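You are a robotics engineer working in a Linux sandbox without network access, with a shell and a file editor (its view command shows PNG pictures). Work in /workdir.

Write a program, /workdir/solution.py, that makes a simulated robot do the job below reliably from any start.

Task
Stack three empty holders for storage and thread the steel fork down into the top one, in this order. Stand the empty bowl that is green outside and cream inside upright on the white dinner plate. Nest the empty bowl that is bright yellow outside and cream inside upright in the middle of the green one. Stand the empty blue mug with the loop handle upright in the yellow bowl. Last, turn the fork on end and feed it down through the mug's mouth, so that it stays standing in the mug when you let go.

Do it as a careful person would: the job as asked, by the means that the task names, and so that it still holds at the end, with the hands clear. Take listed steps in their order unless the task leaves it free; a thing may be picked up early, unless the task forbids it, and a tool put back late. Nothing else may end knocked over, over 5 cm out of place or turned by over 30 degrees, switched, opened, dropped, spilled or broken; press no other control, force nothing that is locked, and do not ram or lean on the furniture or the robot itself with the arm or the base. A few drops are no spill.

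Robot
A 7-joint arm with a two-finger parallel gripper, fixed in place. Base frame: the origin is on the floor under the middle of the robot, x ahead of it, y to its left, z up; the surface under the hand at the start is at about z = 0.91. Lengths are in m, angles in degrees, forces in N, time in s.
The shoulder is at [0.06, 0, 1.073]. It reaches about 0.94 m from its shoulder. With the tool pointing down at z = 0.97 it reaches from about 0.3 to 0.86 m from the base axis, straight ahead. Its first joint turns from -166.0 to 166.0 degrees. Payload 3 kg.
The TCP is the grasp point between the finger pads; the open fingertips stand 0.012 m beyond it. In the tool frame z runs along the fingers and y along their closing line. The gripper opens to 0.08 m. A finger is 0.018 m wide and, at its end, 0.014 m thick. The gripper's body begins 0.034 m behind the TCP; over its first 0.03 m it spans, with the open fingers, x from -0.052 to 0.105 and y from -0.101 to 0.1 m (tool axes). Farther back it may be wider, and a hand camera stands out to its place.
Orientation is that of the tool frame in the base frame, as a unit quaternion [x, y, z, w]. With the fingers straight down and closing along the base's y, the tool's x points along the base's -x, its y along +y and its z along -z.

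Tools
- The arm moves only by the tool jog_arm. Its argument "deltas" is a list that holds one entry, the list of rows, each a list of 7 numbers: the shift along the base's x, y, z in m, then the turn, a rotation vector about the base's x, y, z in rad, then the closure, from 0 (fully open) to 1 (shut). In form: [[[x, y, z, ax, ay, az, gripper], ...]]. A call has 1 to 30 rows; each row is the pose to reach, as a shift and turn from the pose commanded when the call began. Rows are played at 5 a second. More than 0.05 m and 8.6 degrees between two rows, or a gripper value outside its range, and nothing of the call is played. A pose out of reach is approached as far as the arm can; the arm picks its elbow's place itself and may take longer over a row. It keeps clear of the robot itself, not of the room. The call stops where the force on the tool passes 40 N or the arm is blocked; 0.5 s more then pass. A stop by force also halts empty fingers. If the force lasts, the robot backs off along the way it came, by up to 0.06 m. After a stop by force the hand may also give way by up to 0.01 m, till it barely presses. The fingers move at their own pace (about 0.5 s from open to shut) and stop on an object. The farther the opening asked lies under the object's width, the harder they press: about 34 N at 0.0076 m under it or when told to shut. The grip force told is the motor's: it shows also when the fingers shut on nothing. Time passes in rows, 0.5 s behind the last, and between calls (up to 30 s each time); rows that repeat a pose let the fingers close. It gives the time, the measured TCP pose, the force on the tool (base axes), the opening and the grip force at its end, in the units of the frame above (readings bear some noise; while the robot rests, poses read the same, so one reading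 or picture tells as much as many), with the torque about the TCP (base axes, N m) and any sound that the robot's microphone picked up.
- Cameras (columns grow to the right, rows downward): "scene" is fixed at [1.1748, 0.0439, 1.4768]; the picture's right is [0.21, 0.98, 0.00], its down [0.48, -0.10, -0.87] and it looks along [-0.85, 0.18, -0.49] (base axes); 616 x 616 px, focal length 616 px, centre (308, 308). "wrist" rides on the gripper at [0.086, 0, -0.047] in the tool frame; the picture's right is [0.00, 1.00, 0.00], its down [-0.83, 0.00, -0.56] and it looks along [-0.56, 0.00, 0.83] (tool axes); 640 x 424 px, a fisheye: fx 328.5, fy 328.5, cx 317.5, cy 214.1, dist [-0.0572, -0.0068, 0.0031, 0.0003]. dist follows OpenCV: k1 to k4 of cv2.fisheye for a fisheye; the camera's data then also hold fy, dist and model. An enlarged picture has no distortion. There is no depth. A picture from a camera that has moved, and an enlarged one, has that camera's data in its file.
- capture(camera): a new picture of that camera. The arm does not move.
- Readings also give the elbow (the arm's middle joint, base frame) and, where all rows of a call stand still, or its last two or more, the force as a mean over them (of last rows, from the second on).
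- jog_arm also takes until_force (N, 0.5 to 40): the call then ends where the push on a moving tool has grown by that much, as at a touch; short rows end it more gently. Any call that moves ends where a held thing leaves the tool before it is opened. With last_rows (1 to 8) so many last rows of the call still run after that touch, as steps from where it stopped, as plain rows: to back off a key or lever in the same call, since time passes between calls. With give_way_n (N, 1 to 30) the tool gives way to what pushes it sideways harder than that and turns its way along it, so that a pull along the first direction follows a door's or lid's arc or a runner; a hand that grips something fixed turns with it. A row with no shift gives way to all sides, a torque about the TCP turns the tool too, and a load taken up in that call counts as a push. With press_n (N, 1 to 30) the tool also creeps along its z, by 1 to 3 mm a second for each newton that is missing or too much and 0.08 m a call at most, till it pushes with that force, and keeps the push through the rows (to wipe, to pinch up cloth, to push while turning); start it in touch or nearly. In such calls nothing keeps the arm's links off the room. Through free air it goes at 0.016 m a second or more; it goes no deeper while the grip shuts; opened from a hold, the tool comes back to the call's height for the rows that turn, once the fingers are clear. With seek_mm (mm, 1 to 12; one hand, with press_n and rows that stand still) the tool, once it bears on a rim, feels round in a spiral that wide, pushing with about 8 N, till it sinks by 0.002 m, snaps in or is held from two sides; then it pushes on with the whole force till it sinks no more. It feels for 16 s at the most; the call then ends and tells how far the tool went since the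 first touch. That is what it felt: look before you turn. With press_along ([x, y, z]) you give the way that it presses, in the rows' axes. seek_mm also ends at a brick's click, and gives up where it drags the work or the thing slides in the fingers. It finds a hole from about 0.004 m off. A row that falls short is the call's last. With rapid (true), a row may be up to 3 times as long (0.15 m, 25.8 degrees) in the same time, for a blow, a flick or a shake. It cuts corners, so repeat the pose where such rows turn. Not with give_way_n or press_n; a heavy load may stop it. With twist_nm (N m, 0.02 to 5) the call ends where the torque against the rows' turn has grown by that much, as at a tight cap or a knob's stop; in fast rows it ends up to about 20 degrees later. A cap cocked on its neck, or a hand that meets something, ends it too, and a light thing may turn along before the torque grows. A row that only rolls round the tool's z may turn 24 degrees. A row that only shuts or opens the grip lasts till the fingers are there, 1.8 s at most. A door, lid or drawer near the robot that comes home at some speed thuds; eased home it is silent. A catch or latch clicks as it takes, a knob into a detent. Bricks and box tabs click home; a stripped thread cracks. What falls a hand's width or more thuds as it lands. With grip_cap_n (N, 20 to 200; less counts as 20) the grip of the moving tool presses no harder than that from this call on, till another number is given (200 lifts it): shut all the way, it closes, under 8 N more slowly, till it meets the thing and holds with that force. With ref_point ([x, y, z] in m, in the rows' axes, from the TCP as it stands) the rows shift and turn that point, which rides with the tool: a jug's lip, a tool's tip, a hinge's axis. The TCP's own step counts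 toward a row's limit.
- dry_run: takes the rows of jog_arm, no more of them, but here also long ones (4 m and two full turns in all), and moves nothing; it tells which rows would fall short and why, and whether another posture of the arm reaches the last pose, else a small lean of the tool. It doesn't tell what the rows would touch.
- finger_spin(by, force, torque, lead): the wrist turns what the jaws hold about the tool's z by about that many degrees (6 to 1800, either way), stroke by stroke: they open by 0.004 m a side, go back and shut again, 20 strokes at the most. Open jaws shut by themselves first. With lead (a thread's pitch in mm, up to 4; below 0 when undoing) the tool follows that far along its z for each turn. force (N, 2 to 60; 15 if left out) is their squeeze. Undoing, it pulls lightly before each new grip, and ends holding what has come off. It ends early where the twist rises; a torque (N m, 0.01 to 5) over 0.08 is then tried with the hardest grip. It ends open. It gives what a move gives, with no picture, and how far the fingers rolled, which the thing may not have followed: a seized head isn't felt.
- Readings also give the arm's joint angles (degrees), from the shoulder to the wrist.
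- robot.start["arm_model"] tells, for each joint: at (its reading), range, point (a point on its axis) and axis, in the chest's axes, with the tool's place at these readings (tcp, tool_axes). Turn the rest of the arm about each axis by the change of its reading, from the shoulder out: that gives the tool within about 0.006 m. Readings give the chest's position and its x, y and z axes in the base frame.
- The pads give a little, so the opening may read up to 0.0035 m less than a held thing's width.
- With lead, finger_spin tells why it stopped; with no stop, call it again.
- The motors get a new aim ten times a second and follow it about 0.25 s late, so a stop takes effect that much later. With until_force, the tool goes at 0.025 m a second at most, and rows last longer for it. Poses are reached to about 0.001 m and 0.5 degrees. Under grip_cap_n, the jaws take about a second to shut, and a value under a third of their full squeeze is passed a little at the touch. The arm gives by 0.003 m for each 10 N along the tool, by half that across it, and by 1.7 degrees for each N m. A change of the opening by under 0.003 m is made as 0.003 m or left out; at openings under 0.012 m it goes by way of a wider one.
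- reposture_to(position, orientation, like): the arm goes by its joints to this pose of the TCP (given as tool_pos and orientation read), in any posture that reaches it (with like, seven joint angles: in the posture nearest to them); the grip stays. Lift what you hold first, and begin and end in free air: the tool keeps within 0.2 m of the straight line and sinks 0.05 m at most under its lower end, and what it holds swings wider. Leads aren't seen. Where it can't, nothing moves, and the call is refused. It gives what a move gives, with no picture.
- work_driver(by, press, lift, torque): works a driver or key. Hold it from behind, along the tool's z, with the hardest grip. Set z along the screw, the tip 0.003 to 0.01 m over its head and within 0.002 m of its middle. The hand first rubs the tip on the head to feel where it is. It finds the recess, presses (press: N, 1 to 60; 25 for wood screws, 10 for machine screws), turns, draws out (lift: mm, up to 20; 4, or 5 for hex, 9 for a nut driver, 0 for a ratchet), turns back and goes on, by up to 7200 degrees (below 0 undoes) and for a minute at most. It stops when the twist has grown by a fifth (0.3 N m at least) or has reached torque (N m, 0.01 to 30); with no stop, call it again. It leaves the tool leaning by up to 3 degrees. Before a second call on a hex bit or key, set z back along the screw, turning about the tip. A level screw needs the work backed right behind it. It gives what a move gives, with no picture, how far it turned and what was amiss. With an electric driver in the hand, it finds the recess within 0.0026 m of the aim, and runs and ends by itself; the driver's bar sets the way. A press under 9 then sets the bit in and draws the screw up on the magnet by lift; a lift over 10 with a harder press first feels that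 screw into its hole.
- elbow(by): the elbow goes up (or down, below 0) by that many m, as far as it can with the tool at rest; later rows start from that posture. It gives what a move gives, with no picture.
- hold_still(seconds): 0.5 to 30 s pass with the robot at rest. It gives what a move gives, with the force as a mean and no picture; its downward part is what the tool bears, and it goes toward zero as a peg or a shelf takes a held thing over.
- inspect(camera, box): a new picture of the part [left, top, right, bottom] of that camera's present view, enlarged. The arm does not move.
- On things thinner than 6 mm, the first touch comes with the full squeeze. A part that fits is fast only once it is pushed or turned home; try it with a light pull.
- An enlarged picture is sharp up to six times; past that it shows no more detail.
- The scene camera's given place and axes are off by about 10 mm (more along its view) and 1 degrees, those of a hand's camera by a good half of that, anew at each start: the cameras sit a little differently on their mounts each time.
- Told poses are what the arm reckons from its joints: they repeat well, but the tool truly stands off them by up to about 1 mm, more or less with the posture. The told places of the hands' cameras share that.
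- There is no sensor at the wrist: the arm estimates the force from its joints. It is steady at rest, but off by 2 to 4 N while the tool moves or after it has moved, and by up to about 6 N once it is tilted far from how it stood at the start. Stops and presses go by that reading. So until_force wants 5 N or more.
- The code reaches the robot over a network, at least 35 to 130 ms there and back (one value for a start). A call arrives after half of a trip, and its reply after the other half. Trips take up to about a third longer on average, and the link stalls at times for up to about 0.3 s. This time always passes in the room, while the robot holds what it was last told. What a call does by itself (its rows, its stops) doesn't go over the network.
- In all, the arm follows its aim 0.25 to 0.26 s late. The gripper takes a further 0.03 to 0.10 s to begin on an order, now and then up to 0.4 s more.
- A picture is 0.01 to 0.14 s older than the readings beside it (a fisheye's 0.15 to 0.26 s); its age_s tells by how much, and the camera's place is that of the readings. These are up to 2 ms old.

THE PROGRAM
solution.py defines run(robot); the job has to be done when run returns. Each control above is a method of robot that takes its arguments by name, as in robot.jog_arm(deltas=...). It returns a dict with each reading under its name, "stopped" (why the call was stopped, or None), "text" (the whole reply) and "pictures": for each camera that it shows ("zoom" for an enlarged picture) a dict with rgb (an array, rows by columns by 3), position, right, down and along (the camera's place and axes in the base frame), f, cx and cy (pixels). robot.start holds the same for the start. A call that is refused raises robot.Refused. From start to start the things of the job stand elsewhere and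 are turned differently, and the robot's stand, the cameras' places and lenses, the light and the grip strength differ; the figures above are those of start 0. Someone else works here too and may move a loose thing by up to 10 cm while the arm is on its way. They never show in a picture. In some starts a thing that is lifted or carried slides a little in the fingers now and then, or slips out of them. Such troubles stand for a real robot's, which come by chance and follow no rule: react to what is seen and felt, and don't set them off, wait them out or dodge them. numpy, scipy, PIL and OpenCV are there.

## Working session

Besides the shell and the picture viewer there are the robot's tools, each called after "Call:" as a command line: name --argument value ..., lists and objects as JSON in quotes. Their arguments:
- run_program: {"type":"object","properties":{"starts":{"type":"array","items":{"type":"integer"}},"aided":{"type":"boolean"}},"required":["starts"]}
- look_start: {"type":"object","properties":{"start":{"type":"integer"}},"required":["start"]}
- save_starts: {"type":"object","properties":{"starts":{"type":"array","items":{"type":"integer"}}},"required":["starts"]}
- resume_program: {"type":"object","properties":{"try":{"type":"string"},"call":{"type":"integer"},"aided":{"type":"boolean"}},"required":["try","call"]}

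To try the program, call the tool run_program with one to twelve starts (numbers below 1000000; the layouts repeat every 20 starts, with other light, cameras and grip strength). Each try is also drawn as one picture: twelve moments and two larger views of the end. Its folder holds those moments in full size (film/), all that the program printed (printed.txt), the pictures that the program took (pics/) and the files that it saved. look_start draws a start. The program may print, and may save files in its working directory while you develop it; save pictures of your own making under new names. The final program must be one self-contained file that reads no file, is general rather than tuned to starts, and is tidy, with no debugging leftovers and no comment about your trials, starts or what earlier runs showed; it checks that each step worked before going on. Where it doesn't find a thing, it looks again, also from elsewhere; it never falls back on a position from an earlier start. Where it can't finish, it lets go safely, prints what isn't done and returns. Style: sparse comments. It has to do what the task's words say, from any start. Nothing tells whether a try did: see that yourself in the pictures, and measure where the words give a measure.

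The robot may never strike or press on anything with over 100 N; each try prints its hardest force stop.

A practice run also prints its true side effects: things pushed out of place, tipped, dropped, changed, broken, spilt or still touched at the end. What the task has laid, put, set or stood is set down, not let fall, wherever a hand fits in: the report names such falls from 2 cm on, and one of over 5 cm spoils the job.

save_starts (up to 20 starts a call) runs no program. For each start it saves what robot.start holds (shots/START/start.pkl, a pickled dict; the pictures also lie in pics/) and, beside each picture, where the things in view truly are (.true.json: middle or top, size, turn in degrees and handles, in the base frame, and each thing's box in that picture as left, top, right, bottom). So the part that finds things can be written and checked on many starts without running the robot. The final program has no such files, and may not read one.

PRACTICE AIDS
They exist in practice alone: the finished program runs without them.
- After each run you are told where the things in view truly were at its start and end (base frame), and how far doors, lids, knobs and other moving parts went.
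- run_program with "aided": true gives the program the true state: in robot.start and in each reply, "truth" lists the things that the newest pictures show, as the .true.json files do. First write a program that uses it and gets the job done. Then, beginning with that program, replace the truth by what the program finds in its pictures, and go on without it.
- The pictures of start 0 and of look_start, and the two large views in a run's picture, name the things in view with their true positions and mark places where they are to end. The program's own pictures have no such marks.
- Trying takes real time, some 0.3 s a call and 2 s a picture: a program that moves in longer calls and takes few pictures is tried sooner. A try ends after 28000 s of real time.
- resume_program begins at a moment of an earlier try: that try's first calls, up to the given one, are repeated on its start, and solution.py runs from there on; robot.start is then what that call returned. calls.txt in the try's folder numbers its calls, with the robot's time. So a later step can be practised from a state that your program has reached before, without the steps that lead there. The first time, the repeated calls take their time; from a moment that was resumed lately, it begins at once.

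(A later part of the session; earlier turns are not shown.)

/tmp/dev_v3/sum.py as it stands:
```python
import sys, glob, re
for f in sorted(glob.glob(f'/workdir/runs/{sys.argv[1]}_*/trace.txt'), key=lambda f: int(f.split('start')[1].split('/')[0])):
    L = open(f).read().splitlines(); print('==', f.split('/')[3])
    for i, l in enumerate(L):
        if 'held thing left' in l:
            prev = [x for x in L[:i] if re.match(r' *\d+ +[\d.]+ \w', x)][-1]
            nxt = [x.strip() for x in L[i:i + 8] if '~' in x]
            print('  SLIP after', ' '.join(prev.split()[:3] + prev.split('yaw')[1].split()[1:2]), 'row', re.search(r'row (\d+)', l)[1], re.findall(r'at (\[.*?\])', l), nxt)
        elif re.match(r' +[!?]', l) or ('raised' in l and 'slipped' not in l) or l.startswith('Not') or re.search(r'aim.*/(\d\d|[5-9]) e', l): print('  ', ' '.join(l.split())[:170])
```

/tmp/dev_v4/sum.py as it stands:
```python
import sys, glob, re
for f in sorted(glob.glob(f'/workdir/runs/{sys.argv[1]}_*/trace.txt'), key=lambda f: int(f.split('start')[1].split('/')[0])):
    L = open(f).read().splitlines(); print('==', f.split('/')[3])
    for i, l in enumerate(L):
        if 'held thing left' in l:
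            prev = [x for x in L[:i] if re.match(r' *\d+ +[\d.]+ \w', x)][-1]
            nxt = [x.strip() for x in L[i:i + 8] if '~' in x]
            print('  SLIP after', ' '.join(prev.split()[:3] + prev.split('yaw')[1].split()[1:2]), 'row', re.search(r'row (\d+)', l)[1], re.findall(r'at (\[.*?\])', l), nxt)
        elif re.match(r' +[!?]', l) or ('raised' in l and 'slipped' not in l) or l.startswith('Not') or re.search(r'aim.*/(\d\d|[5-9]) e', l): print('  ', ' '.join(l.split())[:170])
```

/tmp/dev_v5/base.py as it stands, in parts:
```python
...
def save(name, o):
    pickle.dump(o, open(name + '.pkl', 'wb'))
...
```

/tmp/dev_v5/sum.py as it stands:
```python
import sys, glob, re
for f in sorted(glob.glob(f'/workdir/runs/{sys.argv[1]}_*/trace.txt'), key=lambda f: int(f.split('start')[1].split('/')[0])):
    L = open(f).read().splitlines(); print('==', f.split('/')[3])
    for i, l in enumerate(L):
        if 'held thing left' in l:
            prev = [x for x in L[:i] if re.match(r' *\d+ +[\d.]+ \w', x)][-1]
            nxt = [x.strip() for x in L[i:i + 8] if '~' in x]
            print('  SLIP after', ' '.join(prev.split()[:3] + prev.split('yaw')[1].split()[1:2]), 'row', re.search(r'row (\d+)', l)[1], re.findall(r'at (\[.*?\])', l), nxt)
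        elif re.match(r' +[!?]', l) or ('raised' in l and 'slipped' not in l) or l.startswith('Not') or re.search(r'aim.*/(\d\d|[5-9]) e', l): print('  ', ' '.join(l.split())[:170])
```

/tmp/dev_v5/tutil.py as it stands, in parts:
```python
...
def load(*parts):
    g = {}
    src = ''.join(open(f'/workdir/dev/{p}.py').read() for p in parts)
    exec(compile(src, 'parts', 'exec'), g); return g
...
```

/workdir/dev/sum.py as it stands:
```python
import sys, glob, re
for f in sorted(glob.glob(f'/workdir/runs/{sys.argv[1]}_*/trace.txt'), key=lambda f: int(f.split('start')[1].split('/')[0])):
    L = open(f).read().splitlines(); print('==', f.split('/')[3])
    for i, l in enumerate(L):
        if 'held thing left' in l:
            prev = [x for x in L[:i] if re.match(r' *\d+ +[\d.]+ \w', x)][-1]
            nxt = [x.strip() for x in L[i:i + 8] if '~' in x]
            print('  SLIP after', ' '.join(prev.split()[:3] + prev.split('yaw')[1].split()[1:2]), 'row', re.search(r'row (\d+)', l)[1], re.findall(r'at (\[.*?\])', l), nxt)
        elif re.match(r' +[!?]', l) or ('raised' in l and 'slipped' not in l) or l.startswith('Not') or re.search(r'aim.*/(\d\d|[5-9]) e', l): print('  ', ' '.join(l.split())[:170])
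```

```bash
cd /workdir && sed -n 1,60p runs/041_start209/trace.txt | cut -c1-200; echo; grep -l "held thing left" runs/0[2-4]*/trace.txt | wc -l; for r in $(ls runs | cut -d_ -f1 | sort -u); do python dev/sum.py $r 2>/dev/null | grep -B0 "SLIP.*mug" | sed "s/^/$r /" | cut -c1-220; done
```

```text
 14   29.7 survey  w 0.08 yaw 166  plate sup 1.00 tilt 0/0 e [0. 0. 1.] | green sup 0.97 tilt 0/0 e [-0.  0.  0.] | yellow sup 1.00 tilt 0/0 e [-1.  0.  0.] | mug sup 1.00 tilt 0/0 e [1. 1. 1.] h 1 | 
 16   46.4 check False w 0.08 yaw 180  green sup 1.00 tilt 0/0 e [0. 0. 0.] |
 23   60.1 pick  w 0.0044 yaw 140  green sup 0.77 tilt 0/1 e [ 2.  1. -1.] |
      route [5 5 7 7 7 7 7]
 25   64.9 check_hold  w 0.0044 yaw 155  green sup 0.00 tilt 1/2 e [ 2. -2. -2.] |
 25   64.9 aim  w 0.0044 yaw 155  green sup 0.00 tilt 1/2 e [ 2. -2. -2.] | plate sup 0.85 tilt 0/0 e [0. 0. 1.] |
 28   70.6 check_hold  w 0.0044 yaw 155  green sup 0.00 tilt 1/3 e [ 2. -1. -2.] |
 33   78.0 check True w 0.0204 yaw 150  green sup 1.00 tilt 0/0 e [-0.  1.  0.] |
 35   81.5 check False w 0.0204 yaw 165  yellow sup 1.00 tilt 0/0 e [-0.  1.  0.] |
 42   93.5 pick  w 0.0046 yaw 156  yellow sup 0.83 tilt 0/1 e [ 2. -1.  0.] |
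      route [ 6  6  8 11 12 12 12]
 44   98.4 check_hold  w 0.0038 yaw 139  yellow sup 0.00 tilt 1/2 e [ 1. -2.  2.] |
 44   98.4 aim  w 0.0038 yaw 139  yellow sup 0.00 tilt 1/2 e [ 1. -2.  2.] | green sup 1.00 tilt 0/0 e [-0. -0.  0.] |
 47  104.9 check_hold  w 0.0038 yaw 139  yellow sup 0.00 tilt 1/0 e [ 2. -0.  2.] |
 52  111.3 check True w 0.0197 yaw 135  yellow sup 1.00 tilt 0/0 e [-1.  1.  0.] |
 54  115.2 check False w 0.0197 yaw 105  mug sup 1.00 tilt 0/0 e [-1.  1.  1.] h 1 |
 61  125.7 pick  w 0.0055 yaw 106  mug sup 1.00 tilt 0/1 e [-0.  0. -0.] h -2 |
      route [ 6  6  6  7 10 13 15 15 15 15]
 63  131.8 check_hold  w 0.0042 yaw 138  mug sup 0.00 tilt 0/2 e [0. 2. 1.] h 4 |
 63  131.8 aim  w 0.0042 yaw 138  mug sup 0.00 tilt 0/2 e [0. 2. 1.] h 4 | yellow sup 1.00 tilt 0/0 e [-1.  1.  0.] |
 66  138.8 check_hold  w 0.0042 yaw 138  mug sup 0.00 tilt 0/2 e [0. 2. 1.] h 4 |
 72  145.1 glance [0.55  0.39  1.048] w 0.0204 yaw 135 
 72  145.1 check True w 0.0204 yaw 135  mug sup 1.00 tilt 0/2 e [-0.  2. -2.] h 3 |
 72  145.1 fork_stands False w 0.0204 yaw 135  mug sup 1.00 tilt 0/2 e [-0.  2. -2.] h 3 | yellow sup 0.98 tilt 0/0 e [-0.  0.  0.] |
 74  150.8 seek_fork  w 0.0204 yaw 102  fork sc 0.67 e [ 3. -4. -0.] yaw -0 tilt 0/0 |
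      cost 10.75 extra 0.38
 74  150.8 plan_fork ([1.0, 30.0, 0.0, -0.045], 10.75) w 0.0204 yaw 102 
 74  150.8 plan_fork ([1.0, 0.0, 0.0, -0.025], 0.39) w 0.0204 yaw 102 
 81  167.4 pick_fork  w 0.008 yaw 68  fork sc 0.47 hold [25. -0. 14.] ang 0.1 e [ 0. -2. -0.] yaw 0 tilt 0/0 |
      route [ 7 10  8  5]
 87  179.4 put_back  w 0.0199 yaw 67 
 87  179.4 fork_stands False w 0.0199 yaw 67  mug sup 1.00 tilt 0/2 e [-0.  2. -2.] h 3 | yellow sup 0.98 tilt 0/0 e [-0.  0.  0.] |
      ~ fork moved [ 0.016 -0.148  0.   ] tilt 0
 89  181.8 seek_fork  w 0.0199 yaw 72  fork sc 0.66 e [ 1. -2. -0.] yaw -1 tilt 0/0 |
 89  181.8 plan_fork ([1.0, 30.0, 0.0, -0.045], 0.01) w 0.0199 yaw 72 
 96  196.6 pick_fork  w 0.0088 yaw 66  fork sc 0.68 hold [31.  0. 37.] ang 29.9 e [ 1. -2. -0.] yaw 0 tilt 0/0 |
 97  196.6 check_fork 1.0971140347876736e-15 w 0.0088 yaw 66  fork sc 0.61 hold [32.  1. 40.] ang 29.9 e [ 4. -4. -2.] yaw 0 tilt 0/0 |
      route [4]
100  201.3 check_fork 2.7522133170880454e-15 w 0.0088 yaw 66  fork sc 0.72 hold [32.  1. 40.] ang 29.9 e [ 3. -5. -2.] yaw 0 tilt 0/0 |
102  206.7 check_fork 7.123497514014495e-15 w 0.0088 yaw 85  fork sc 0.65 hold [32.  0. 40.] ang 29.9 e [ 2. -1. -2.] yaw 2 tilt 68/68 |
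103  206.7 glance [0.55  0.39  1.048] w 0.0088 yaw 85 
107  215.0 check_fork 1.9998984128971609 w 0.0088 yaw 87  fork sc 0.60 hold [33.  0. 39.] ang 27.9 e [ 2. -2. -1.] yaw -1 tilt 66/67 |
110  219.8 stand_fork  w 0.0199 yaw 90 
      ~ fork moved [ 0.     0.    -0.006] tilt 59
      standing score 0.66
114  229.0 fork_stands True w 0.0199 yaw -16  mug sup 1.00 tilt 0/2 e [ 1.  3. -2.] h -5 | yellow sup 0.86 tilt 0/0 e [-0.  0.  0.] |

44
023   SLIP after 68 151.8 pick mug row 9 ['[0.1919, 0.4663, 1.1151]'] ['~ mug moved [ 0.011  0.136 -0.017] tilt 89']
```

```bash
cd /workdir && python - <<'E'
from PIL import Image
import glob,json
fs=sorted(glob.glob('runs/040_start209/pics/*_wrist.png'))
print([f.split('/')[-1][:3] for f in fs])
sel=[f for f in fs if f.split('/')[-1][:3] in ('071','073','077','084','087','090')]
im=Image.new('RGB',(640*3,424*2))
for i,f in enumerate(sel): im.paste(Image.open(f),(640*(i%3),424*(i//3)))
im.resize((1440,636)).save('/tmp/a.png')
E
ls runs/040_start209/film
```

```text
['000', '002', '005', '007', '013', '015', '018', '021', '023', '026', '029', '032', '036', '042', '044', '047', '049', '053', '056', '060', '066', '068', '071', '073', '077', '084', '087', '090', '094', '097', '101', '104', '108', '111', '114', '117', '120', '124', '127', '131', '133']
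00_0s.png
01_17s.png
02_49s.png
03_67s.png
04_79s.png
05_93s.png
06_113s.png
07_125s.png
08_143s.png
09_171s.png
10_205s.png
11_224s.png
```

View /tmp/a.png

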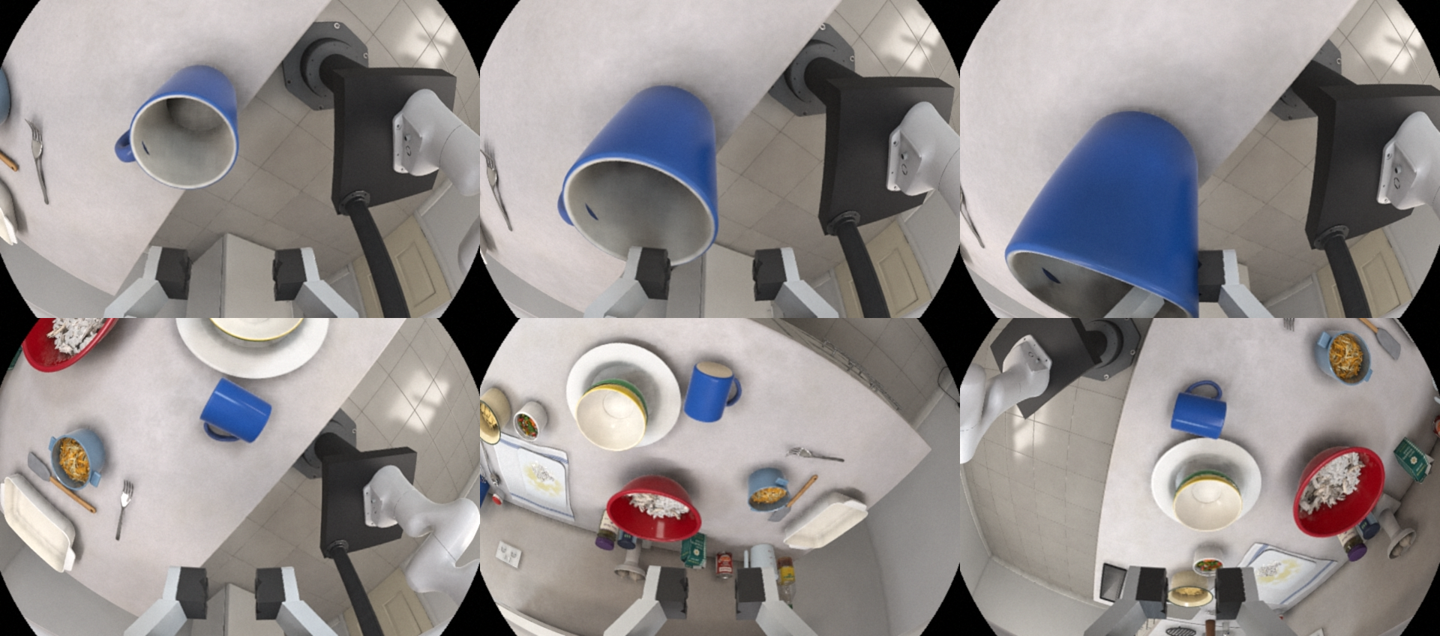

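```bash
cd /workdir && cat dev/p1_view.py dev/p2_rim.py
```

```text
class View:
    """A picture, with its camera's model and the colour maps drawn from it."""

    def __init__(self, picture, mount=(0.0,) * 6, screens=()):
        self.rgb = np.asarray(picture["rgb"])
        self.focal = np.array([picture["f"], picture.get("fy", picture["f"])])
        self.middle = np.array([picture["cx"], picture["cy"]])
        self.lens = picture["dist"] if picture.get("model") == "fisheye" else None
        axes = np.column_stack([picture["right"], picture["down"], picture["along"]])
        self.told = np.array(picture["position"], float), Rotation.from_matrix(axes).as_matrix()
        self.screens = tuple(screens)
        self.correct(mount)

    def correct(self, mount):
        position, axes = self.told
        self.position = position + axes @ mount[:3]
        self.axes = axes @ Rotation.from_rotvec(mount[3:]).as_matrix()
        self.__dict__.pop("sight", None)

    def without(self, *screens):
        """The same view, blind where these clouds of points cover it."""
        view = copy(self)
        view.screens += screens
        view.__dict__.pop("sight", None)
        return view

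    def pixels(self, points):
        d = (points - self.position) @ self.axes
        if self.lens is None:
            scale = 1 / np.maximum(d[..., 2], 1e-4)
        else:
            r = np.hypot(d[..., 0], d[..., 1]) + 1e-12
            t = np.minimum(np.arctan2(r, d[..., 2]), 1.5)
            scale = t * np.polyval([*self.lens[::-1], 1], t * t) / r
        return d[..., :2] * scale[..., None] * self.focal + self.middle

    @staticmethod
    def read(image, pixels):
        flat = np.clip(pixels, -9, 9000).reshape(-1, 2).astype(np.float32)
        count = len(flat)
        flat = np.pad(flat, ((0, -count % 1024), (0, 0))).reshape(-1, 1024, 2)
        values = cv2.remap(image, flat, None, cv2.INTER_LINEAR, borderMode=cv2.BORDER_CONSTANT)
        return values.reshape(-1)[:count].reshape(pixels.shape[:-1])

    def sample(self, image, points):
        """Values of a map at points in space, and whether each is in sight."""
        pixels = np.concatenate([self.pixels(part) for part in np.array_split(points, points.size // 200000 + 1)])
        return self.read(image, pixels), self.read(self.sight, pixels) > 0.99

    @cached_property
    def sight(self):
        mask = np.ones(self.rgb.shape[:2], np.uint8)
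        if self.lens is not None:
            black = (cv2.blur(self.rgb, (5, 5)).max(2) < 14).astype(np.uint8)
            labels = cv2.connectedComponents(black)[1]
            corners = labels[[0, 0, -1, -1], [0, -1, 0, -1]]
            mask[np.isin(labels, corners[corners > 0])] = 0
        for points in self.screens:
            cv2.fillConvexPoly(mask, cv2.convexHull(self.pixels(points).clip(-2000, 2000).astype(np.int32)), 0)
        return cv2.erode(mask, disc(5), borderValue=1).astype(np.float32)

    @cached_property
    def balanced(self):
        """Colours scaled so that the common grey of the picture is 1."""
        rgb = self.rgb.astype(np.float32) + 1
        top, low = rgb.max(2), rgb.min(2)
        grey = (top - low < 0.25 * top) & (top > 70) & (top < 250)
        pool = rgb[grey] if grey.sum() > 2000 else rgb.reshape(-1, 3)
        return rgb / (np.median(pool / pool.mean(1, keepdims=True), 0) * np.median(pool.mean(1)))

    @cached_property
    def light(self):
        return np.log(self.balanced.mean(2) + 0.05)

    @property
    def chroma(self):
        r, g, b = cv2.split(self.balanced)
        return {"green": g - 0.7 * r - 0.3 * b - np.maximum(b - g, 0),
                "yellow": (r + g) / 2 - b - 2 * np.maximum(g - 1.05 * r, 0) - 2 * np.maximum(r - 1.25 * g, 0),
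                "mug": b - (r + g) / 2 - np.maximum(g - b, 0) - 0.5 * np.maximum(g - r, 0)}

    @cached_property
    def tint(self):
        """For each thing, how surely a pixel has its colour."""
        top = self.balanced.max(2) + 0.08
        limits = {"green": (0.12, 0.28), "yellow": (0.30, 0.50), "mug": (0.24, 0.38)}
        return {name: ramp(chroma / top, *limits[name]) for name, chroma in self.chroma.items()}

    @cached_property
    def hue(self):
        """For each thing, how far a pixel leans towards its colour."""
        top = self.balanced.max(2) + 0.4
        return {name: chroma / top for name, chroma in self.chroma.items()}

    def rising(self, name):
        """A map that steps up outwards across a thing's rim."""
        return -0.6 * self.light if name == "plate" else self.hue[name] - 0.12 * self.light

    @cached_property
    def slope(self):
        smooth = cv2.GaussianBlur(self.light, (0, 0), 0.8)
        return cv2.Sobel(smooth, -1, 1, 0) / 8, cv2.Sobel(smooth, -1, 0, 1) / 8

    @cached_property
    def busy(self):
        return ramp(np.hypot(*self.slope), 0.015, 0.04)

    @cached_property
    def clutter(self):
        """Where the picture shows something bulky in place of the bare counter."""
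        marks = (((self.busy > 0.3) | (self.vivid > 0.22)) * self.sight).astype(np.uint8)
        marks = cv2.morphologyEx(marks, cv2.MORPH_CLOSE, disc(7))
        return cv2.blur(cv2.morphologyEx(marks, cv2.MORPH_OPEN, disc(7)).astype(np.float32), (7, 7))

    @cached_property
    def vivid(self):
        smooth = cv2.GaussianBlur(self.balanced, (0, 0), 1.0)
        return (smooth.max(2) - smooth.min(2)) / (smooth.max(2) + 0.08)


def mean_seen(values, seen, least=0.5):
    return (values * seen).sum(-1) / np.maximum(seen.sum(-1), least * seen.shape[-1])


class Front(namedtuple("Front", "inward distance")):
    """The counter's front edge."""

    def inland(self, points):
        return points @ self.inward - self.distance


def find_front(views, things):
    """The clearest straight edge at the counter's height between the robot and these things."""
    turns, distances = combinations(np.arange(-120, 120, 1.0), np.arange(0, 0.7, 0.005)).T
    keep = (things @ heading(turns).T > distances + 0.01).all(0)
    turns, distances = turns[keep, None], distances[keep, None, None]
    points = distances * heading(turns) + np.linspace(-0.5, 0.5, 40)[:, None] * heading(turns + 90) + COUNTER * UP
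    steps, looks = 0, 0.5
    for view in views:
        (inner, seen), (outer, also) = (view.sample(view.light, points + k * heading(turns)) for k in (0.005, -0.005))
        steps, looks = steps + ramp(np.abs(inner - outer), 0.03, 0.15) * seen * also, looks + seen * also
    k = (steps / looks).mean(1).argmax()
    return Front(heading(turns[k, 0]), distances[k, 0, 0])


def map_clutter(views, known, front):
    """A function that tells how far points are from the bulky things on the counter, but for the known ones."""
    cell = 0.01
    span, levels = np.arange(-1.1, 1.1, cell), COUNTER + cell * np.arange(-1, 20)
    feet = combinations(span, span, [0]).reshape(len(span), len(span), 3)
    on_counter = front.inland(feet) > 0.03
    points = feet[on_counter][:, None] + np.maximum(levels, COUNTER + cell)[:, None] * UP
    marks, looks = 0, 0.2
    for view in views:
        clutter, seen = view.sample(view.without(*known).clutter, points)
        marks, looks = marks + clutter, looks + seen
    filled = np.zeros((*on_counter.shape, len(levels)), bool)
    filled[on_counter] = np.logical_and.accumulate(marks / looks > 0.66, -1) & (levels < COUNTER + 0.145)
    gaps = distance_transform_edt(~filled, cell)
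    return RegularGridInterpolator((span, span, levels), gaps - cell / 2, bounds_error=False, fill_value=1.0)


def vessel_score(view, name, centres):
    """How well a coloured wall with a pale inside fits at each of these rim centres."""
    shape, tint = SHAPES[name], view.tint[name]
    c, radius = centres[:, None], shape.profile[0][0]
    facing = bearing(view.position - centres)[:, None]
    near = heading(facing + np.arange(-60, 61, 20))
    wall, shown = [], []
    for (r0, d0), (r1, d1) in zip(shape.profile[:3], shape.profile[1:4]):
        points = c + near * (r0 + r1) / 2 - UP * (d0 + d1) / 2
        value, seen = view.sample(tint, points)
        outward = unit(near * (d1 - d0) - UP * (r0 - r1))
        wall.append(value)
        shown.append(seen & ((unit(view.position - points) * outward).sum(-1) > 0.05))
    inside = view.sample(tint, c + 0.75 * radius * heading(facing + np.arange(0, 360, 30)))[0]
    beside = view.sample(tint, c + 1.25 * radius * heading(facing + np.arange(90, 271, 30)))[0]
    return mean_seen(np.hstack(wall), np.hstack(shown), 0.3) - 1.5 * inside.mean(1) - beside.mean(1)


def spot(view, name, level=None):
    """Roughly where a slanting view shows a coloured vessel, or None."""
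    centres = grid([0, 0], 0.92, 0.01, level or COUNTER + height(name)).reshape(-1, 3)
    centres = centres[within_reach(centres) & (view.read(view.sight, view.pixels(centres)) > 0)]
    if not len(centres):
        return None
    scores = vessel_score(view, name, centres)
    return centres[scores.argmax()] if scores.max() > 0.5 else None


Edges = namedtuple("Edges", "angles pixels normals")
RIM_ANGLES = np.arange(0, 360, 3.0)


def rim_edges(view, name, centre, normal, reach):
    """Edge pixels within reach (m) of a rim's outline, and the share of the rim that is in sight."""
    radius = SHAPES[name].seam
    points = circle(centre, normal, radius, RIM_ANGLES)
    pixels = view.pixels(points)
    along = unit(view.pixels(circle(centre, normal, radius, RIM_ANGLES + 0.5)) - pixels)
    across = along[:, ::-1] * [1, -1]
    across *= np.sign(((view.pixels(points + 0.01 * (points - centre)) - pixels) * across).sum(1))[:, None]
    span = np.maximum(reach * view.focal[0] / np.linalg.norm(points - view.position, axis=1), 2.5)
    steps = np.arange(-np.ceil(span.max()) - 3, np.ceil(span.max()) + 3.1, 0.5)
    lines = pixels[:, None] + steps[:, None] * across[:, None]
    values = view.read(view.rising(name), lines + np.arange(-2, 3)[:, None, None, None] * along[:, None]).mean(0)
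    rise = np.zeros_like(values)
    rise[:, 3:-3] = (values[:, 6:] + values[:, 5:-1] - values[:, 1:-5] - values[:, :-6]) / 2
    if name != "plate":
        rise[:, 6:] *= 1 - view.read(view.tint[name], lines)[:, :-6]
    rise[(np.abs(steps) > span[:, None]) | (view.read(view.sight, lines) < 0.99)] = 0
    seen = view.read(view.sight, pixels) > 0.99
    rows, k = np.arange(len(rise)), rise.argmax(1).clip(1, len(steps) - 2)
    before, peak, after = rise[rows, k - 1], rise[rows, k], rise[rows, k + 1]
    shift = steps[k] + 0.25 * (after - before) / np.maximum(2 * peak - before - after, 1e-6)
    good = seen & (peak > 0.012) & (before > 0) & (after > 0)
    return Edges(RIM_ANGLES[good], (pixels + shift[:, None] * across)[good], across[good]), seen.mean()


def misfit(view, name, centre, normal, edges):
    pixels = view.pixels(circle(centre, normal, SHAPES[name].seam, edges.angles))
    return ((pixels - edges.pixels) * edges.normals).sum(1)


Rim = namedtuple("Rim", "centre normal support edges")


def fit_rim(view, name, centre, normal=UP, free=False, reaches=(0.014, 0.006, 0.003, 0.0015)):
    """Fit a rim to the picture: sideways only, or with its height and tilt free too."""
    def placed(x):
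        if not free:
            return centre + np.r_[x, 0], normal
        return centre + x[:3], unit(normal + np.r_[x[3:], 0] / SHAPES[name].seam)

    x = np.zeros(5 if free else 2)
    for reach in reaches:
        edges, in_sight = rim_edges(view, name, *placed(x), reach)
        if len(edges.angles) < 15:
            return None
        x = least_squares(lambda x: np.r_[misfit(view, name, *placed(x), edges), 30 * x], x,
                          loss="cauchy", f_scale=max(0.7, 200 * reach), x_scale=0.001).x
    tolerance = max(1.2, 0.0007 * view.focal[0] / np.linalg.norm(centre - view.position))
    close = np.abs(misfit(view, name, *placed(x), edges)) < tolerance
    support = close.sum() / len(RIM_ANGLES) / max(in_sight, 0.4)
    return Rim(*placed(x), support, Edges(*(part[close] for part in edges)))


def ring_peaks(view, name, around, half, normal, count):
    """Places in a square with this normal where edges of the thing's colour form a ring of its size."""
    radius = SHAPES[name].seam
    cell = float(np.clip(1.4 * abs(view.position[2] - around[2]) / view.focal[0], 0.001, 0.0025))
    points = around + grid([0, 0], half + radius + 0.01, cell, 0) @ tipping(normal).T
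    flat, seen = view.sample(view.rising(name), points)
    seen = cv2.erode(seen.astype(np.uint8), np.ones((7, 7)))
    flat = cv2.GaussianBlur(flat, (0, 0), 1.2)
    dx, dy = cv2.Sobel(flat, -1, 0, 1) / 8, cv2.Sobel(flat, -1, 1, 0) / 8
    size = np.hypot(dx, dy) + 1e-9
    strength = ramp(size, 0.002, 0.012) * seen
    slack = disc(round(0.003 / cell))
    m = round(radius / cell) + 1
    inner = points[m:-m, m:-m]
    n, votes, chances = len(inner), 0, 0
    for x, y, _ in heading(np.arange(0, 360, 7.5)):
        i, j = m + round(x * radius / cell), m + round(y * radius / cell)
        part = np.s_[i:i + n, j:j + n]
        votes += cv2.dilate(strength[part] * ramp((dx[part] * x + dy[part] * y) / size[part], 0.85, 0.96), slack)
        chances += seen[part]
    score = cv2.GaussianBlur((votes / np.maximum(chances, 28) * within_reach(inner)).astype(np.float32), (0, 0), 1.5)
    peaks = []
    while len(peaks) < count and score.max() > 0.25:
        peaks.append(inner[np.unravel_index(score.argmax(), score.shape)])
        score[np.linalg.norm(inner - peaks[-1], axis=2) < 0.015] = 0
    return peaks


def looks_right(view, name, rim):
    """A pale inside, and for a vessel its own colour along the rim."""
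    inside = np.vstack([circle(rim.centre, rim.normal, k * SHAPES[name].seam, RIM_ANGLES) for k in (0.85, 0.6, 0.3)])
    vivid, seen = view.sample(view.vivid, inside)
    if not seen.any() or np.percentile(vivid[seen], 70) > 0.18:
        return False
    if name == "plate":
        return rim.support > 0.6
    lines = rim.edges.pixels[:, None] + np.array([-4.0, 0, 1, 2, 3])[:, None] * rim.edges.normals[:, None]
    hues = {other: view.read(hue, lines) for other, hue in view.hue.items()}
    gains = {other: np.percentile(h[:, 1:].max(1) - np.maximum(h[:, 0], 0), 75) for other, h in hues.items()}
    glare = view.read(view.rgb[..., 0], lines[:, 0]) > 245
    needed = {"green": 0.045, "yellow": 0.072, "mug": 0.085}[name] * (1 - 0.6 * glare.mean())
    return gains.pop(name) - max(0, *gains.values()) > needed


def find_rim(view, name, around, half, normal=UP, count=3):
    """The rim of a thing near the given point and about in the given plane, or None."""
    fits = [fit_rim(view, name, peak, normal, free=True, reaches=(0.008, 0.004, 0.002, 0.0015))
            for peak in ring_peaks(view, name, around, half, normal, count)]
    fits = [rim for rim in fits if rim and rim.support > 0.5 and len(rim.edges.angles) >= 30
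            and abs((rim.centre - around) @ normal) < 0.025 and rim.normal @ normal > 0.9]
    fits.sort(key=lambda rim: -rim.support * len(rim.edges.angles))
    distinct = (rim for k, rim in enumerate(fits) if all(apart(rim.centre, better.centre) > 0.02 for better in fits[:k]))
    rim = next((rim for rim in distinct if looks_right(view, name, rim)), None)
    if not rim:
        return None
    ray = rim.centre - view.position
    distance = np.linalg.norm(ray)
    if abs(rim.centre[2] - around[2]) < 0.004 + 0.02 * distance and tilt(rim.normal) < 2 + 8 * distance:
        level = fit_rim(view, name, view.position + ray * (around[2] - view.position[2]) / ray[2], reaches=(0.005, 0.003))
        return rim._replace(centre=level.centre, normal=UP) if level else rim
    return rim


def find_leaning(views, name, around):
    """The rim of a thing that leans on something near this place, as most of these views show it, or None."""
    def agreement(rim):
        edges = [rim_edges(view, name, rim.centre, rim.normal, 0.004)[0] for view in views]
        return sum(ramp(np.abs(misfit(view, name, rim.centre, rim.normal, e)), 4, 0).sum() for view, e in zip(views, edges))

    planes = [(np.r_[around[:2], COUNTER + height(name) + rise], unit(UP + slope * heading(side)))
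              for rise, slope, side in combinations([0.005, 0.03], [0.35, 0.8], np.arange(0, 360, 45))]
    rims = [rim for view in views for centre, normal in planes if (rim := find_rim(view, name, centre, 0.1, normal, 1))]
    return max((rim for rim in rims if agreement(rim) > len(RIM_ANGLES)), key=agreement, default=None)


def search(view, name):
    """The rim of a thing on the counter, anywhere in a view, or None."""
    place = spot(view, name) if name in STEPS else None
    middle = np.r_[(view.position + 0.35 * view.axes[:, 2])[:2], COUNTER + height(name)]
    return (place is not None and find_rim(view, name, place, 0.03)) or find_rim(view, name, middle, 0.4)


def solid(name, rim, margin=0.002):
    """Points all over the outside of a thing."""
    return np.vstack([circle(rim.centre - depth * rim.normal, rim.normal, radius + margin, RIM_ANGLES[::3])
                      for radius, depth in SHAPES[name].profile])


def slid(hold, droop, slide):
    """A held rim after it has drooped (degrees) and slid along the fingers."""
    turn = Rotation.from_euler("x", droop, degrees=True)
    return hold._replace(centre=turn.apply(hold.centre) + slide * UP, normal=turn.apply(hold.normal))


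def fit_slide(view, name, hold, position, axes):
    """The droop and slide that best lay a held vessel's rim along the edge of its colour, and how well."""
    shape, gaps = SHAPES[name], (0.0007, 0.002, 0.005, 0.01)
    radii, depths = np.array(shape.profile).T
    spokes = heading(RIM_ANGLES[::2]) @ tipping(-hold.normal).T
    outer = np.vstack([hold.centre + np.interp(gap, depths, radii) * spokes - gap * hold.normal for gap in gaps])
    inner = np.vstack([hold.centre + (shape.seam - gap) * spokes for gap in gaps])
    outward = np.tile(spokes - np.tan(np.radians(shape.lean)) * hold.normal, (len(gaps), 1))
    options = combinations(np.arange(-30, 30.1), np.arange(-0.012, 0.036, 0.001))
    turns = (axes @ Rotation.from_euler("x", options[:, :1], degrees=True).as_matrix()).transpose(0, 2, 1)
    walls, mouths = (position + points @ turns + options[:, None, 1:] * axes[:, 2] for points in (outer, inner))
    facing = (unit(view.position - walls) * (outward @ turns)).sum(-1) > 0.15
    (wall, wall_seen), (mouth, mouth_seen) = (view.sample(view.tint[name], points) for points in (walls, mouths))
    scores = mean_seen(wall - mouth, facing & wall_seen & mouth_seen, 0.2)
    return options[scores > scores.max() - 0.02].mean(0), scores.max()


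def handle_side(views, rim):
    """The level direction in which the mug's handle points."""
    sides = heading(np.arange(0, 360, 4.0))
    loop = np.array([(0.052, 0.016), (0.063, 0.019), (0.071, 0.03), (0.073, 0.042), (0.068, 0.056)])
    points = rim.centre + (sides[:, None] * loop[:, :1] - UP * loop[:, 1:]) @ tipping(rim.normal).T
    blue, looks = 0.2, 0.5
    for view in views:
        tint, seen = view.without(solid("mug", rim)).sample(view.tint["mug"], points)
        blue, looks = blue + tint * seen, looks + seen
    scores = (blue / looks).mean(1)
    return sides[sum(np.roll(scores, k) for k in (-1, 0, 1)).argmax()]


def calibrate(sightings):
    """The hand camera's error on its mount, from rims that it saw from several sides."""
    names = sorted({name for _, name, _ in sightings})
    start = np.array([np.median([rim.centre for _, n, rim in sightings if n == name], 0) for name in names])
    start[:, 2] = [COUNTER + height(name) for name in names]

    def errors(x):
        centres = dict(zip(names, start + np.pad(x[6:].reshape(-1, 2), ((0, 0), (0, 1)))))
        for view in {view for view, _, _ in sightings}:
            view.correct(x[:6])
        parts = [misfit(view, name, centres[name], UP, rim.edges) for view, name, rim in sightings]
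        return np.concatenate(parts + [x[:3] / 0.006, x[3:6] / 0.012])

    x = np.zeros(6 + 2 * len(names))
    for scale in (3.0, 0.7):
        x = least_squares(errors, x, loss="cauchy", f_scale=scale, x_scale=0.001).x
    return x[:6]
```

```bash
cd /workdir && cat dev/exp.sh; ls dev; cat dev/ed.py; cat dev/show.py; sed -n 1,200p dev/p3_fork.py | head -150
```

```text
#!/bin/sh
cd /workdir; sh dev/build.sh; sed "s/= WHICH/= $1/" dev/e9.py >> solution.py; python -c "compile(open('solution.py').read(), 's', 'exec')"
base.py
build.sh
c1.py
dbg.py
e1.py
e10.py
e11.py
e2.py
e3.py
e4.py
e5.py
e6.py
e7.py
e8.py
e9.py
ed.py
exp.sh
kin.py
lint.py
mont.py
mounts.pkl
mounts2.pkl
p0_head.py
p1_view.py
p2_rim.py
p3_fork.py
p4_arm.py
p5_job.py
show.py
sum.py
t1.py
t10.py
t11.py
t12.py
t13.py
t14.py
t15.py
t16.py
t17.py
t18.py
t19.py
t2.py
t20.py
t21.py
t22.py
t23.py
t24.py
t25.py
t26.py
t27.py
t28.py
t29.py
t3.py
t30.py
t31.py
t32.py
t33.py
t34.py
t35.py
t36.py
t37.py
t38.py
t39.py
t4.py
t40.py
t41.py
t42.py
t43.py
t44.py
t45.py
t46.py
t47.py
t48.py
t5.py
t6.py
t7.py
t8.py
t9.py
tutil.py
def edit(p, *pairs):
    p = f'/workdir/dev/{p}.py'; s = open(p).read()
    for a, b in pairs:
        assert s.count(a) == 1, (p, s.count(a), a)
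        s = s.replace(a, b)
    open(p, 'w').write(s)
import sys, pickle, numpy as np, cv2
L = {x['n']: x for x in pickle.load(open(f'/workdir/runs/{sys.argv[1]}/log.pkl', 'rb'))}
if len(sys.argv) == 2: print({n: x['by'][-2] for n, x in L.items()}); sys.exit()
ims = [cv2.resize(np.ascontiguousarray(L[int(n)]['pic']['rgb']), (480, 318), interpolation=cv2.INTER_AREA) for n in sys.argv[2:]]
for im, n in zip(ims, sys.argv[2:]): cv2.putText(im, n, (4, 16), 0, 0.6, (255, 255, 0), 2)
k = min(3, len(ims)); ims += [ims[0] * 0] * (-len(ims) % k)
cv2.imwrite('/tmp/a.png', np.vstack([np.hstack(ims[i:i + k]) for i in range(0, len(ims), k)])[..., ::-1])
# The fork as it lies: distance from its middle towards the tines, half width, height
FORK = np.array([(-0.0975, 0.0020, 0.0020), (-0.094, 0.0048, 0.0022), (-0.088, 0.0053, 0.0025), (-0.060, 0.0050, 0.0045),
                 (-0.040, 0.0045, 0.0060), (-0.020, 0.0035, 0.0085), (0.000, 0.0025, 0.0115), (0.012, 0.0021, 0.0130),
                 (0.020, 0.0040, 0.0120), (0.030, 0.0085, 0.0090), (0.040, 0.0113, 0.0050), (0.050, 0.0123, 0.0025),
                 (0.060, 0.0123, 0.0035), (0.075, 0.0117, 0.0085), (0.0975, 0.0107, 0.0205)])
TIP = np.array([FORK[-1, 0], 0.0, FORK[-1, 2]])
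Placing = namedtuple("Placing", "origin axes score")


def fork_edge(along):
    return np.column_stack([np.interp(along, FORK[:, 0], FORK[:, k]) for k in range(3)])


FORK_SIDE = fork_edge(np.r_[-0.0975, -0.096, np.arange(-0.094, 0.01, 0.004), np.arange(0.012, 0.098, 0.002)])
OUTLINE = np.vstack([FORK_SIDE[::-1], FORK_SIDE * [1, -1, 1]])
SLOT = np.vstack([fork_edge(np.arange(0.096, 0.05, -0.004)) * [1, 0, 1] - [0, 0.0022, 0],
                  combinations([0.049], np.linspace(-0.0016, 0.0016, 10), [0.0025]),
                  fork_edge(np.arange(0.052, 0.097, 0.004)) * [1, 0, 1] + [0, 0.0022, 0]])
COMB = np.vstack([OUTLINE, *(SLOT + [0, side, 0] for side in (-0.007, 0, 0.007))])
FLANK = np.vstack([(-0.112, 0.004, 0.002), fork_edge(np.linspace(-0.097, 0.097, 20)) + [0, 0.012, 0], (0.112, 0.006, 0.02)])


def along_edges(view, outlines):
    """How well each outline runs along edges of the picture."""
    pixels = view.pixels(outlines)
    tx, ty = np.moveaxis(unit(np.gradient(pixels, axis=1)), -1, 0)
    gx, gy = (view.read(part, pixels) for part in view.slope)
    edge = np.maximum(np.abs(gx * ty - gy * tx) - np.abs(gx * tx + gy * ty), 0)
    return mean_seen(edge / (edge + 0.02), view.read(view.sight, pixels) > 0.99, 0.4)


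def best_outline(views, origins, axes, costs, outline):
    """Of these places for the fork, the one that fits all the views best."""
    scores = np.min([along_edges(view, origins[:, None] + outline @ axes.transpose(0, 2, 1)) for view in views], 0)
    k = (scores - costs).argmax()
    return Placing(origins[k], axes[k], scores[k])


def fit_fork(views, fork, stages, pivot=(0, 0, 0), stiffness=0.0, outline=OUTLINE):
    """Refine a fork's place; a stage has the (range, step) of shifts along (mm) and turns about its axes."""
    for stage in stages:
        spans = (stage.get(key, (0, 1)) for key in ("x", "y", "z", "roll", "pitch", "yaw"))
        moves = combinations(*(np.arange(-half, half + step / 2, step) for half, step in spans))
        axes = fork.axes @ Rotation.from_rotvec(moves[:, 3:], degrees=True).as_matrix()
        origins = fork.origin + (pivot + moves[:, :3] / 1000) @ fork.axes.T - axes @ pivot
        fork = best_outline(views, origins, axes, stiffness * np.abs(moves).sum(1), outline)
    return fork


def fit_lying_fork(view, front, fork):
    """The best fit near this place, scored by its edges and by bare counter that is alike on both sides."""
    stages = [dict(x=(18, 3), y=(8, 1), yaw=(6, 1)), dict(x=(3, 0.5), y=(1, 0.3), yaw=(1, 0.25))]
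    flipped = Placing(fork.origin, fork.axes * [-1, -1, 1], 0)
    origin, axes, edges = max((fit_fork([view], f, stages) for f in (fork, flipped)), key=lambda f: f.score)
    flanks = origin + np.array([FLANK, FLANK * [1, -1, 1]]) @ axes.T
    (light, seen), (busy, _) = view.sample(view.light, flanks), view.sample(view.busy, flanks)
    seen &= front.inland(flanks) > 0.01
    marks = mean_seen(np.abs(light[0] - light[1]), seen.all(0), 0.1) + mean_seen(busy.ravel(), seen.ravel(), 0.1)
    return Placing(origin, axes, edges * view.sample(view.light, origin + OUTLINE @ axes.T)[1].mean() - marks)


def fit_standing_fork(views, mug):
    """The best fit for the handle of a fork that leans in this mug."""
    side, lean, offset = combinations(np.arange(0, 360, 2.0), np.arange(18, 42, 1.5), [-0.012, 0, 0.012]).T
    axes = Rotation.from_euler("ZY", np.column_stack([side, 90 + lean]), degrees=True).as_matrix()
    tips = mug.centre - MUG_DEPTH * mug.normal - 0.026 * heading(side) + offset[:, None] * heading(side + 90)
    handle = OUTLINE[OUTLINE[:, 0] < 0.005]
    origins = tips - axes @ [TIP[0], 0, 0.01]
    end_on = sum((unit(origins - view.position) * axes[..., 0]).sum(1) > 0.88 for view in views)
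    stages = [dict(y=(4, 1), z=(6, 1.5), pitch=(4, 1), yaw=(3, 1)), dict(x=(8, 4), y=(1, 0.5), z=(1, 0.5), yaw=(1, 0.5))]
    return fit_fork(views, best_outline(views, origins, axes, end_on, handle), stages, outline=handle)


def fork_candidates(views, front, around, half, count=4):
    """Places on the counter where a grey strip of the fork's size has bare ground all round it."""
    cell = 0.002
    points = grid(around, half + 0.14, cell, COUNTER + 0.007).astype(np.float32)
    steel = marked = weight = 0
    for view in views:
        busy, seen = view.sample(view.busy, points)
        coloured = ramp(view.sample(view.vivid, points)[0], 0.2, 0.3)
        share = seen / ((points - np.float32(view.position)) ** 2).sum(-1) ** 2
        steel += share * cv2.dilate(busy, disc(2)) * (1 - cv2.dilate(coloured, disc(2)))
        marked += share * np.maximum(busy, coloured)
        weight += share
    steel, marked = steel / (weight + 1e-6), marked / (weight + 1e-6)
    usable = (steel > 0.4) & (cv2.blur(marked, (25, 25)) < 0.7) & within_reach(points) & (front.inland(points) > 0.01)
    centres = points[70:-70:2, 70:-70:2][usable[70:-70:2, 70:-70:2]]
    if not len(centres):
        return []
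    shaft, head = np.arange(-0.09, 0.03, 0.012), np.arange(0.04, 0.095, 0.012)
    flank = np.vstack([combinations(shaft[:-1], [0.014, 0.021]), combinations(head, [0.024])])
    ends = combinations([-0.125, -0.115, 0.115, 0.125], [-0.004, 0, 0.004])

    def cover(image, part, turned):
        spots = (centres[:, None, :2] + part @ turned[:2, :2].T - points[0, 0, :2]) / cell
        return View.read(image, spots[..., ::-1]).mean(1)

    turns = Rotation.from_rotvec(np.arange(0, 360, 4)[:, None] * UP, degrees=True).as_matrix()
    scores = np.array([np.minimum(cover(steel, combinations(shaft, [0]), t),
                                  cover(steel, combinations(head, [-0.009, 0, 0.009]), t))
                       - cover(marked, flank, t) - cover(marked, flank * [1, -1], t) - cover(marked, ends, t)
                       for t in turns])
    found = []
    while len(found) < count and scores.max() > 0.2:
        i, j = np.unravel_index(scores.argmax(), scores.shape)
        found.append(Placing(np.r_[centres[j, :2], COUNTER], turns[i], scores[i, j]))
        scores[:, np.linalg.norm(centres - centres[j], axis=1) < 0.05] = 0
    return found


def find_fork(view, front, around, half):
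    fits = [fit_lying_fork(view, front, fork) for fork in fork_candidates([view], front, around, half)]
    return max((fork for fork in fits if fork.score > 0.35), key=lambda fork: fork.score, default=None)


def likeliest_fork(views, front):
    def worth(fork):
        nearest = sorted(views, key=lambda view: np.linalg.norm(view.position - fork.origin))
        return np.mean(sorted(fit_lying_fork(view, front, fork).score for view in nearest[:4])[-2:]) + 0.3 * fork.score

    return max(fork_candidates(views, front, 0.3 * front.inward, 0.72, count=10), key=worth, default=None)
```

```bash
cd /workdir && cat dev/e9.py; cat > dev/t49.py <<'E'
import glob,pickle,numpy as np
from collections import defaultdict
out=defaultdict(list)
for f in sorted(glob.glob('/workdir/runs/0[2-4]*/log.pkl')):
    run=f.split('/')[3]
    if run[:3] in('034','039'): continue
    try: L=pickle.load(open(f,'rb'))
    except Exception as e: continue
    last={}
    for x in L:
        if x.get('held') in('mug','green','yellow') and x.get('taken') and 'check_hold' in x['by'] and x['hold'] is not None:
            d=np.array(x['hold'][0])-np.array(x['taken'][0][0])
            last[x['held']]=(run,round(d[2]*1000),round(d[1]*1000),x['w'],x['truth'][x['held']]['tilt'] if x['held'] in x['truth'] else None)
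    for k,v in last.items(): out[k].append(v)
for k,v in out.items():
    print(k,len(v),sorted(x[1] for x in v))
print([x for x in out['mug'] if x[1]>4])
E
python dev/t49.py; grep -h -B3 -A3 "held thing left" runs/023*/trace.txt | cut -c1-200 | head -40
```

```text
_WHICH = WHICH
_left = dict(_WHICH)
_tr2 = Arm.trace
def _drop(a, *legs, **k):
    j = _J[0]; caller = _tb.extract_stack()[-2].name; callers = [f.name for f in _tb.extract_stack()]
    if j.held in _left and ((caller == 'carry' and 'place' in callers) or (j.held == 'fork' and 'stand_fork' in callers and legs[-1][-1][2] > 1.15)):
        rng = np.random.default_rng(int(np.asarray(j.robot.start['pictures']['scene']['rgb']).sum()) + len(j.held))
        lo, hi = _left.pop(j.held); d = rng.uniform(lo, hi); path = np.vstack(legs)
        path = np.array([path[int(s)] + (path[min(int(s) + 1, len(path) - 1)] - path[int(s)]) * (s % 1) for s in np.arange(0, len(path) - 1, 0.25)])
        c = carried(path, a.load[None])[:, 0]; n = int(np.argmax(apart(c, j.rims['plate'].centre) < d))
        _tr2(a, path[n::-4][::-1]); name = j.held
        if a.loaded:
            a.grip(0.6); print(f'Drop {name} {apart(c[n], j.rims["plate"].centre):.3f}'); j.look()
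            print(f'Lies t {_T[name]["tilt"]} d {apart(np.array(_T[name]["centre"]), j.rims["plate"].centre):.3f} z {_T[name]["centre"][2]}')
            raise Trouble('x')
        return False
    return _tr2(a, *legs, **k)
_mv0 = _mv
def _move2(a, *g, **k):
    return _mv0(a, *g, **k)
_tr2 = _mv0
Arm.trace = _drop
green 122 [-4, -3, -2, -2, -2, -2, -2, -2, -2, -2, -1, -1, -1, -1, -1, -1, -1, -1, -1, -1, -1, -1, -1, -1, -1, -1, -1, -1, -1, -1, -1, -1, 0, 0, 0, 0, 0, 0, 0, 0, 0, 0, 0, 0, 0, 0, 0, 0, 0, 0, 0, 0, 0, 0, 0, 0, 0, 0, 0, 0, 0, 1, 1, 1, 1, 1, 1, 1, 1, 1, 1, 1, 1, 1, 1, 1, 1, 1, 1, 1, 1, 1, 1, 1, 1, 1, 1, 1, 1, 1, 1, 1, 1, 1, 1, 1, 2, 2, 2, 2, 2, 2, 2, 2, 2, 2, 2, 2, 2, 2, 3, 3, 4, 5, 5, 7, 7, 7, 7, 8, 9, 9]
yellow 114 [-2, -2, -2, -2, -2, -1, -1, -1, -1, -1, -1, -1, -1, -1, -1, -1, -1, -1, -1, -1, -1, -1, -1, -1, -1, -1, 0, 0, 0, 0, 0, 0, 0, 0, 0, 0, 0, 0, 0, 0, 0, 0, 0, 0, 0, 0, 0, 0, 0, 0, 0, 0, 0, 0, 0, 0, 0, 0, 0, 0, 0, 0, 0, 0, 0, 0, 0, 0, 0, 0, 0, 0, 0, 0, 0, 0, 0, 0, 0, 1, 1, 1, 1, 1, 1, 1, 1, 1, 1, 1, 1, 1, 1, 1, 1, 1, 1, 1, 1, 1, 1, 1, 1, 2, 2, 2, 3, 3, 3, 4, 4, 6, 10, 12]
mug 108 [-1, -1, -1, -1, -1, -1, -1, 0, 0, 0, 0, 0, 0, 0, 0, 0, 0, 0, 0, 0, 0, 0, 0, 0, 0, 0, 0, 0, 0, 0, 0, 0, 0, 0, 0, 0, 0, 0, 0, 0, 0, 0, 0, 0, 0, 0, 0, 0, 0, 0, 0, 0, 0, 0, 0, 0, 0, 0, 0, 0, 0, 0, 0, 0, 0, 0, 0, 0, 0, 0, 0, 0, 0, 0, 0, 0, 1, 1, 1, 1, 1, 1, 1, 1, 1, 1, 1, 1, 1, 1, 1, 1, 1, 1, 1, 1, 1, 2, 2, 2, 6, 6, 9, 10, 11, 11, 13, 29]
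[('022_start4', 11, 0, 0.0043, 2), ('025_start33', 9, 0, 0.0043, 2), ('025_start36', 6, 0, 0.0044, 1), ('027_start4', 10, 0, 0.0042, 2), ('028_start14', 29, 1, 0.0047, 6), ('032_start56', 6, -1, 0.0042, 1), ('035_start78', 13, 0, 0.0042, 2), ('036_start78', 11, 0, 0.0042, 0)]
 13   29.8 survey  w 0.08 yaw 166  plate sup 1.00 tilt 0/0 e [-1.  0.  1.] | green sup 1.00 tilt 0/0 e [-1. -0.  0.] | yellow sup 0.70 tilt 0/0 e [ 1. -0.  0.] | mug sup 0.99 tilt 0/0 e [ 1. -0.  1.] 
 15   53.5 check False w 0.08 yaw 180  green sup 1.00 tilt 0/0 e [-1. -1.  0.] |
 22   66.0 pick  w 0.0041 yaw 171  green sup 0.77 tilt 0/2 e [ 1.  1. -1.] |
      ! call 24 stop stopped in row 14: the held thing left the tool; the commanded pose is now the measured on at [0.5253, 0.329, 1.1009] F [-0.4, -0.1, -1.0] w 0.0
Trying again: the load slipped out of the fingers
 27   75.8 put_back  w 0.02 yaw 157 
      ~ green moved [ 0.158 -0.226  0.005] tilt 0
--
 49  109.1 check True w 0.0202 yaw 134  green sup 1.00 tilt 0/0 e [-1. -1.  0.] |
 51  113.2 check False w 0.0202 yaw 165  yellow sup 1.00 tilt 0/0 e [-1. -0.  0.] |
 58  126.0 pick  w 0.0032 yaw 140  yellow sup 0.80 tilt 0/2 e [ 0.  1. -1.] |
      ! call 59 stop stopped in row 6: the held thing left the tool; the commanded pose is now the measured one at [0.5809, 0.0801, 1.0523] F [2.0, -2.3, -0.8] w 0.0
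Trying again: the load slipped out of the fingers
 62  131.9 put_back  w 0.02 yaw 140 
      ~ yellow moved [ 0.013  0.02  -0.001] tilt 0
--
 35   88.8 check True w 0.0204 yaw 150  green sup 0.97 tilt 0/0 e [-1. -0.  0.] |
 37   92.7 check False w 0.0204 yaw 180  yellow sup 0.99 tilt 0/0 e [-1. -1.  0.] |
 44  106.2 pick  w 0.0048 yaw 139  yellow sup 0.68 tilt 0/1 e [-1.  1. -1.] |
      ! call 45 stop stopped in row 9: the held thing left the tool; the commanded pose is now the measured one at [0.6578, 0.0783, 1.102] F [-1.5, 0.0, -0.1] w 0.0
Trying again: the load slipped out of the fingers
 48  112.7 put_back  w 0.0201 yaw 137 
      ~ yellow moved [ 20.67   -9.518 -60.973] tilt 144
--
 59  136.1 check True w 0.0202 yaw 45  yellow sup 0.98 tilt 0/0 e [-1.  1.  0.] |
 61  140.5 check False w 0.0202 yaw 15  mug sup 1.00 tilt 0/0 e [-0.  1.  1.] h 0 |
 68  151.8 pick  w 0.0042 yaw 10  mug sup 1.00 tilt 0/0 e [ 1.  1. -0.] h -3 |
      ! call 69 stop stopped in row 9: the held thing left the tool; the commanded pose is now the measured one at [0.1919, 0.4663, 1.1151] F [-0.6, -1.2, 0.0] w 0.0
Trying again: the load slipped out of the fingers
 72  158.7 put_back  w 0.0199 yaw 14 
      ~ mug moved [ 0.011  0.136 -0.017] tilt 89
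```

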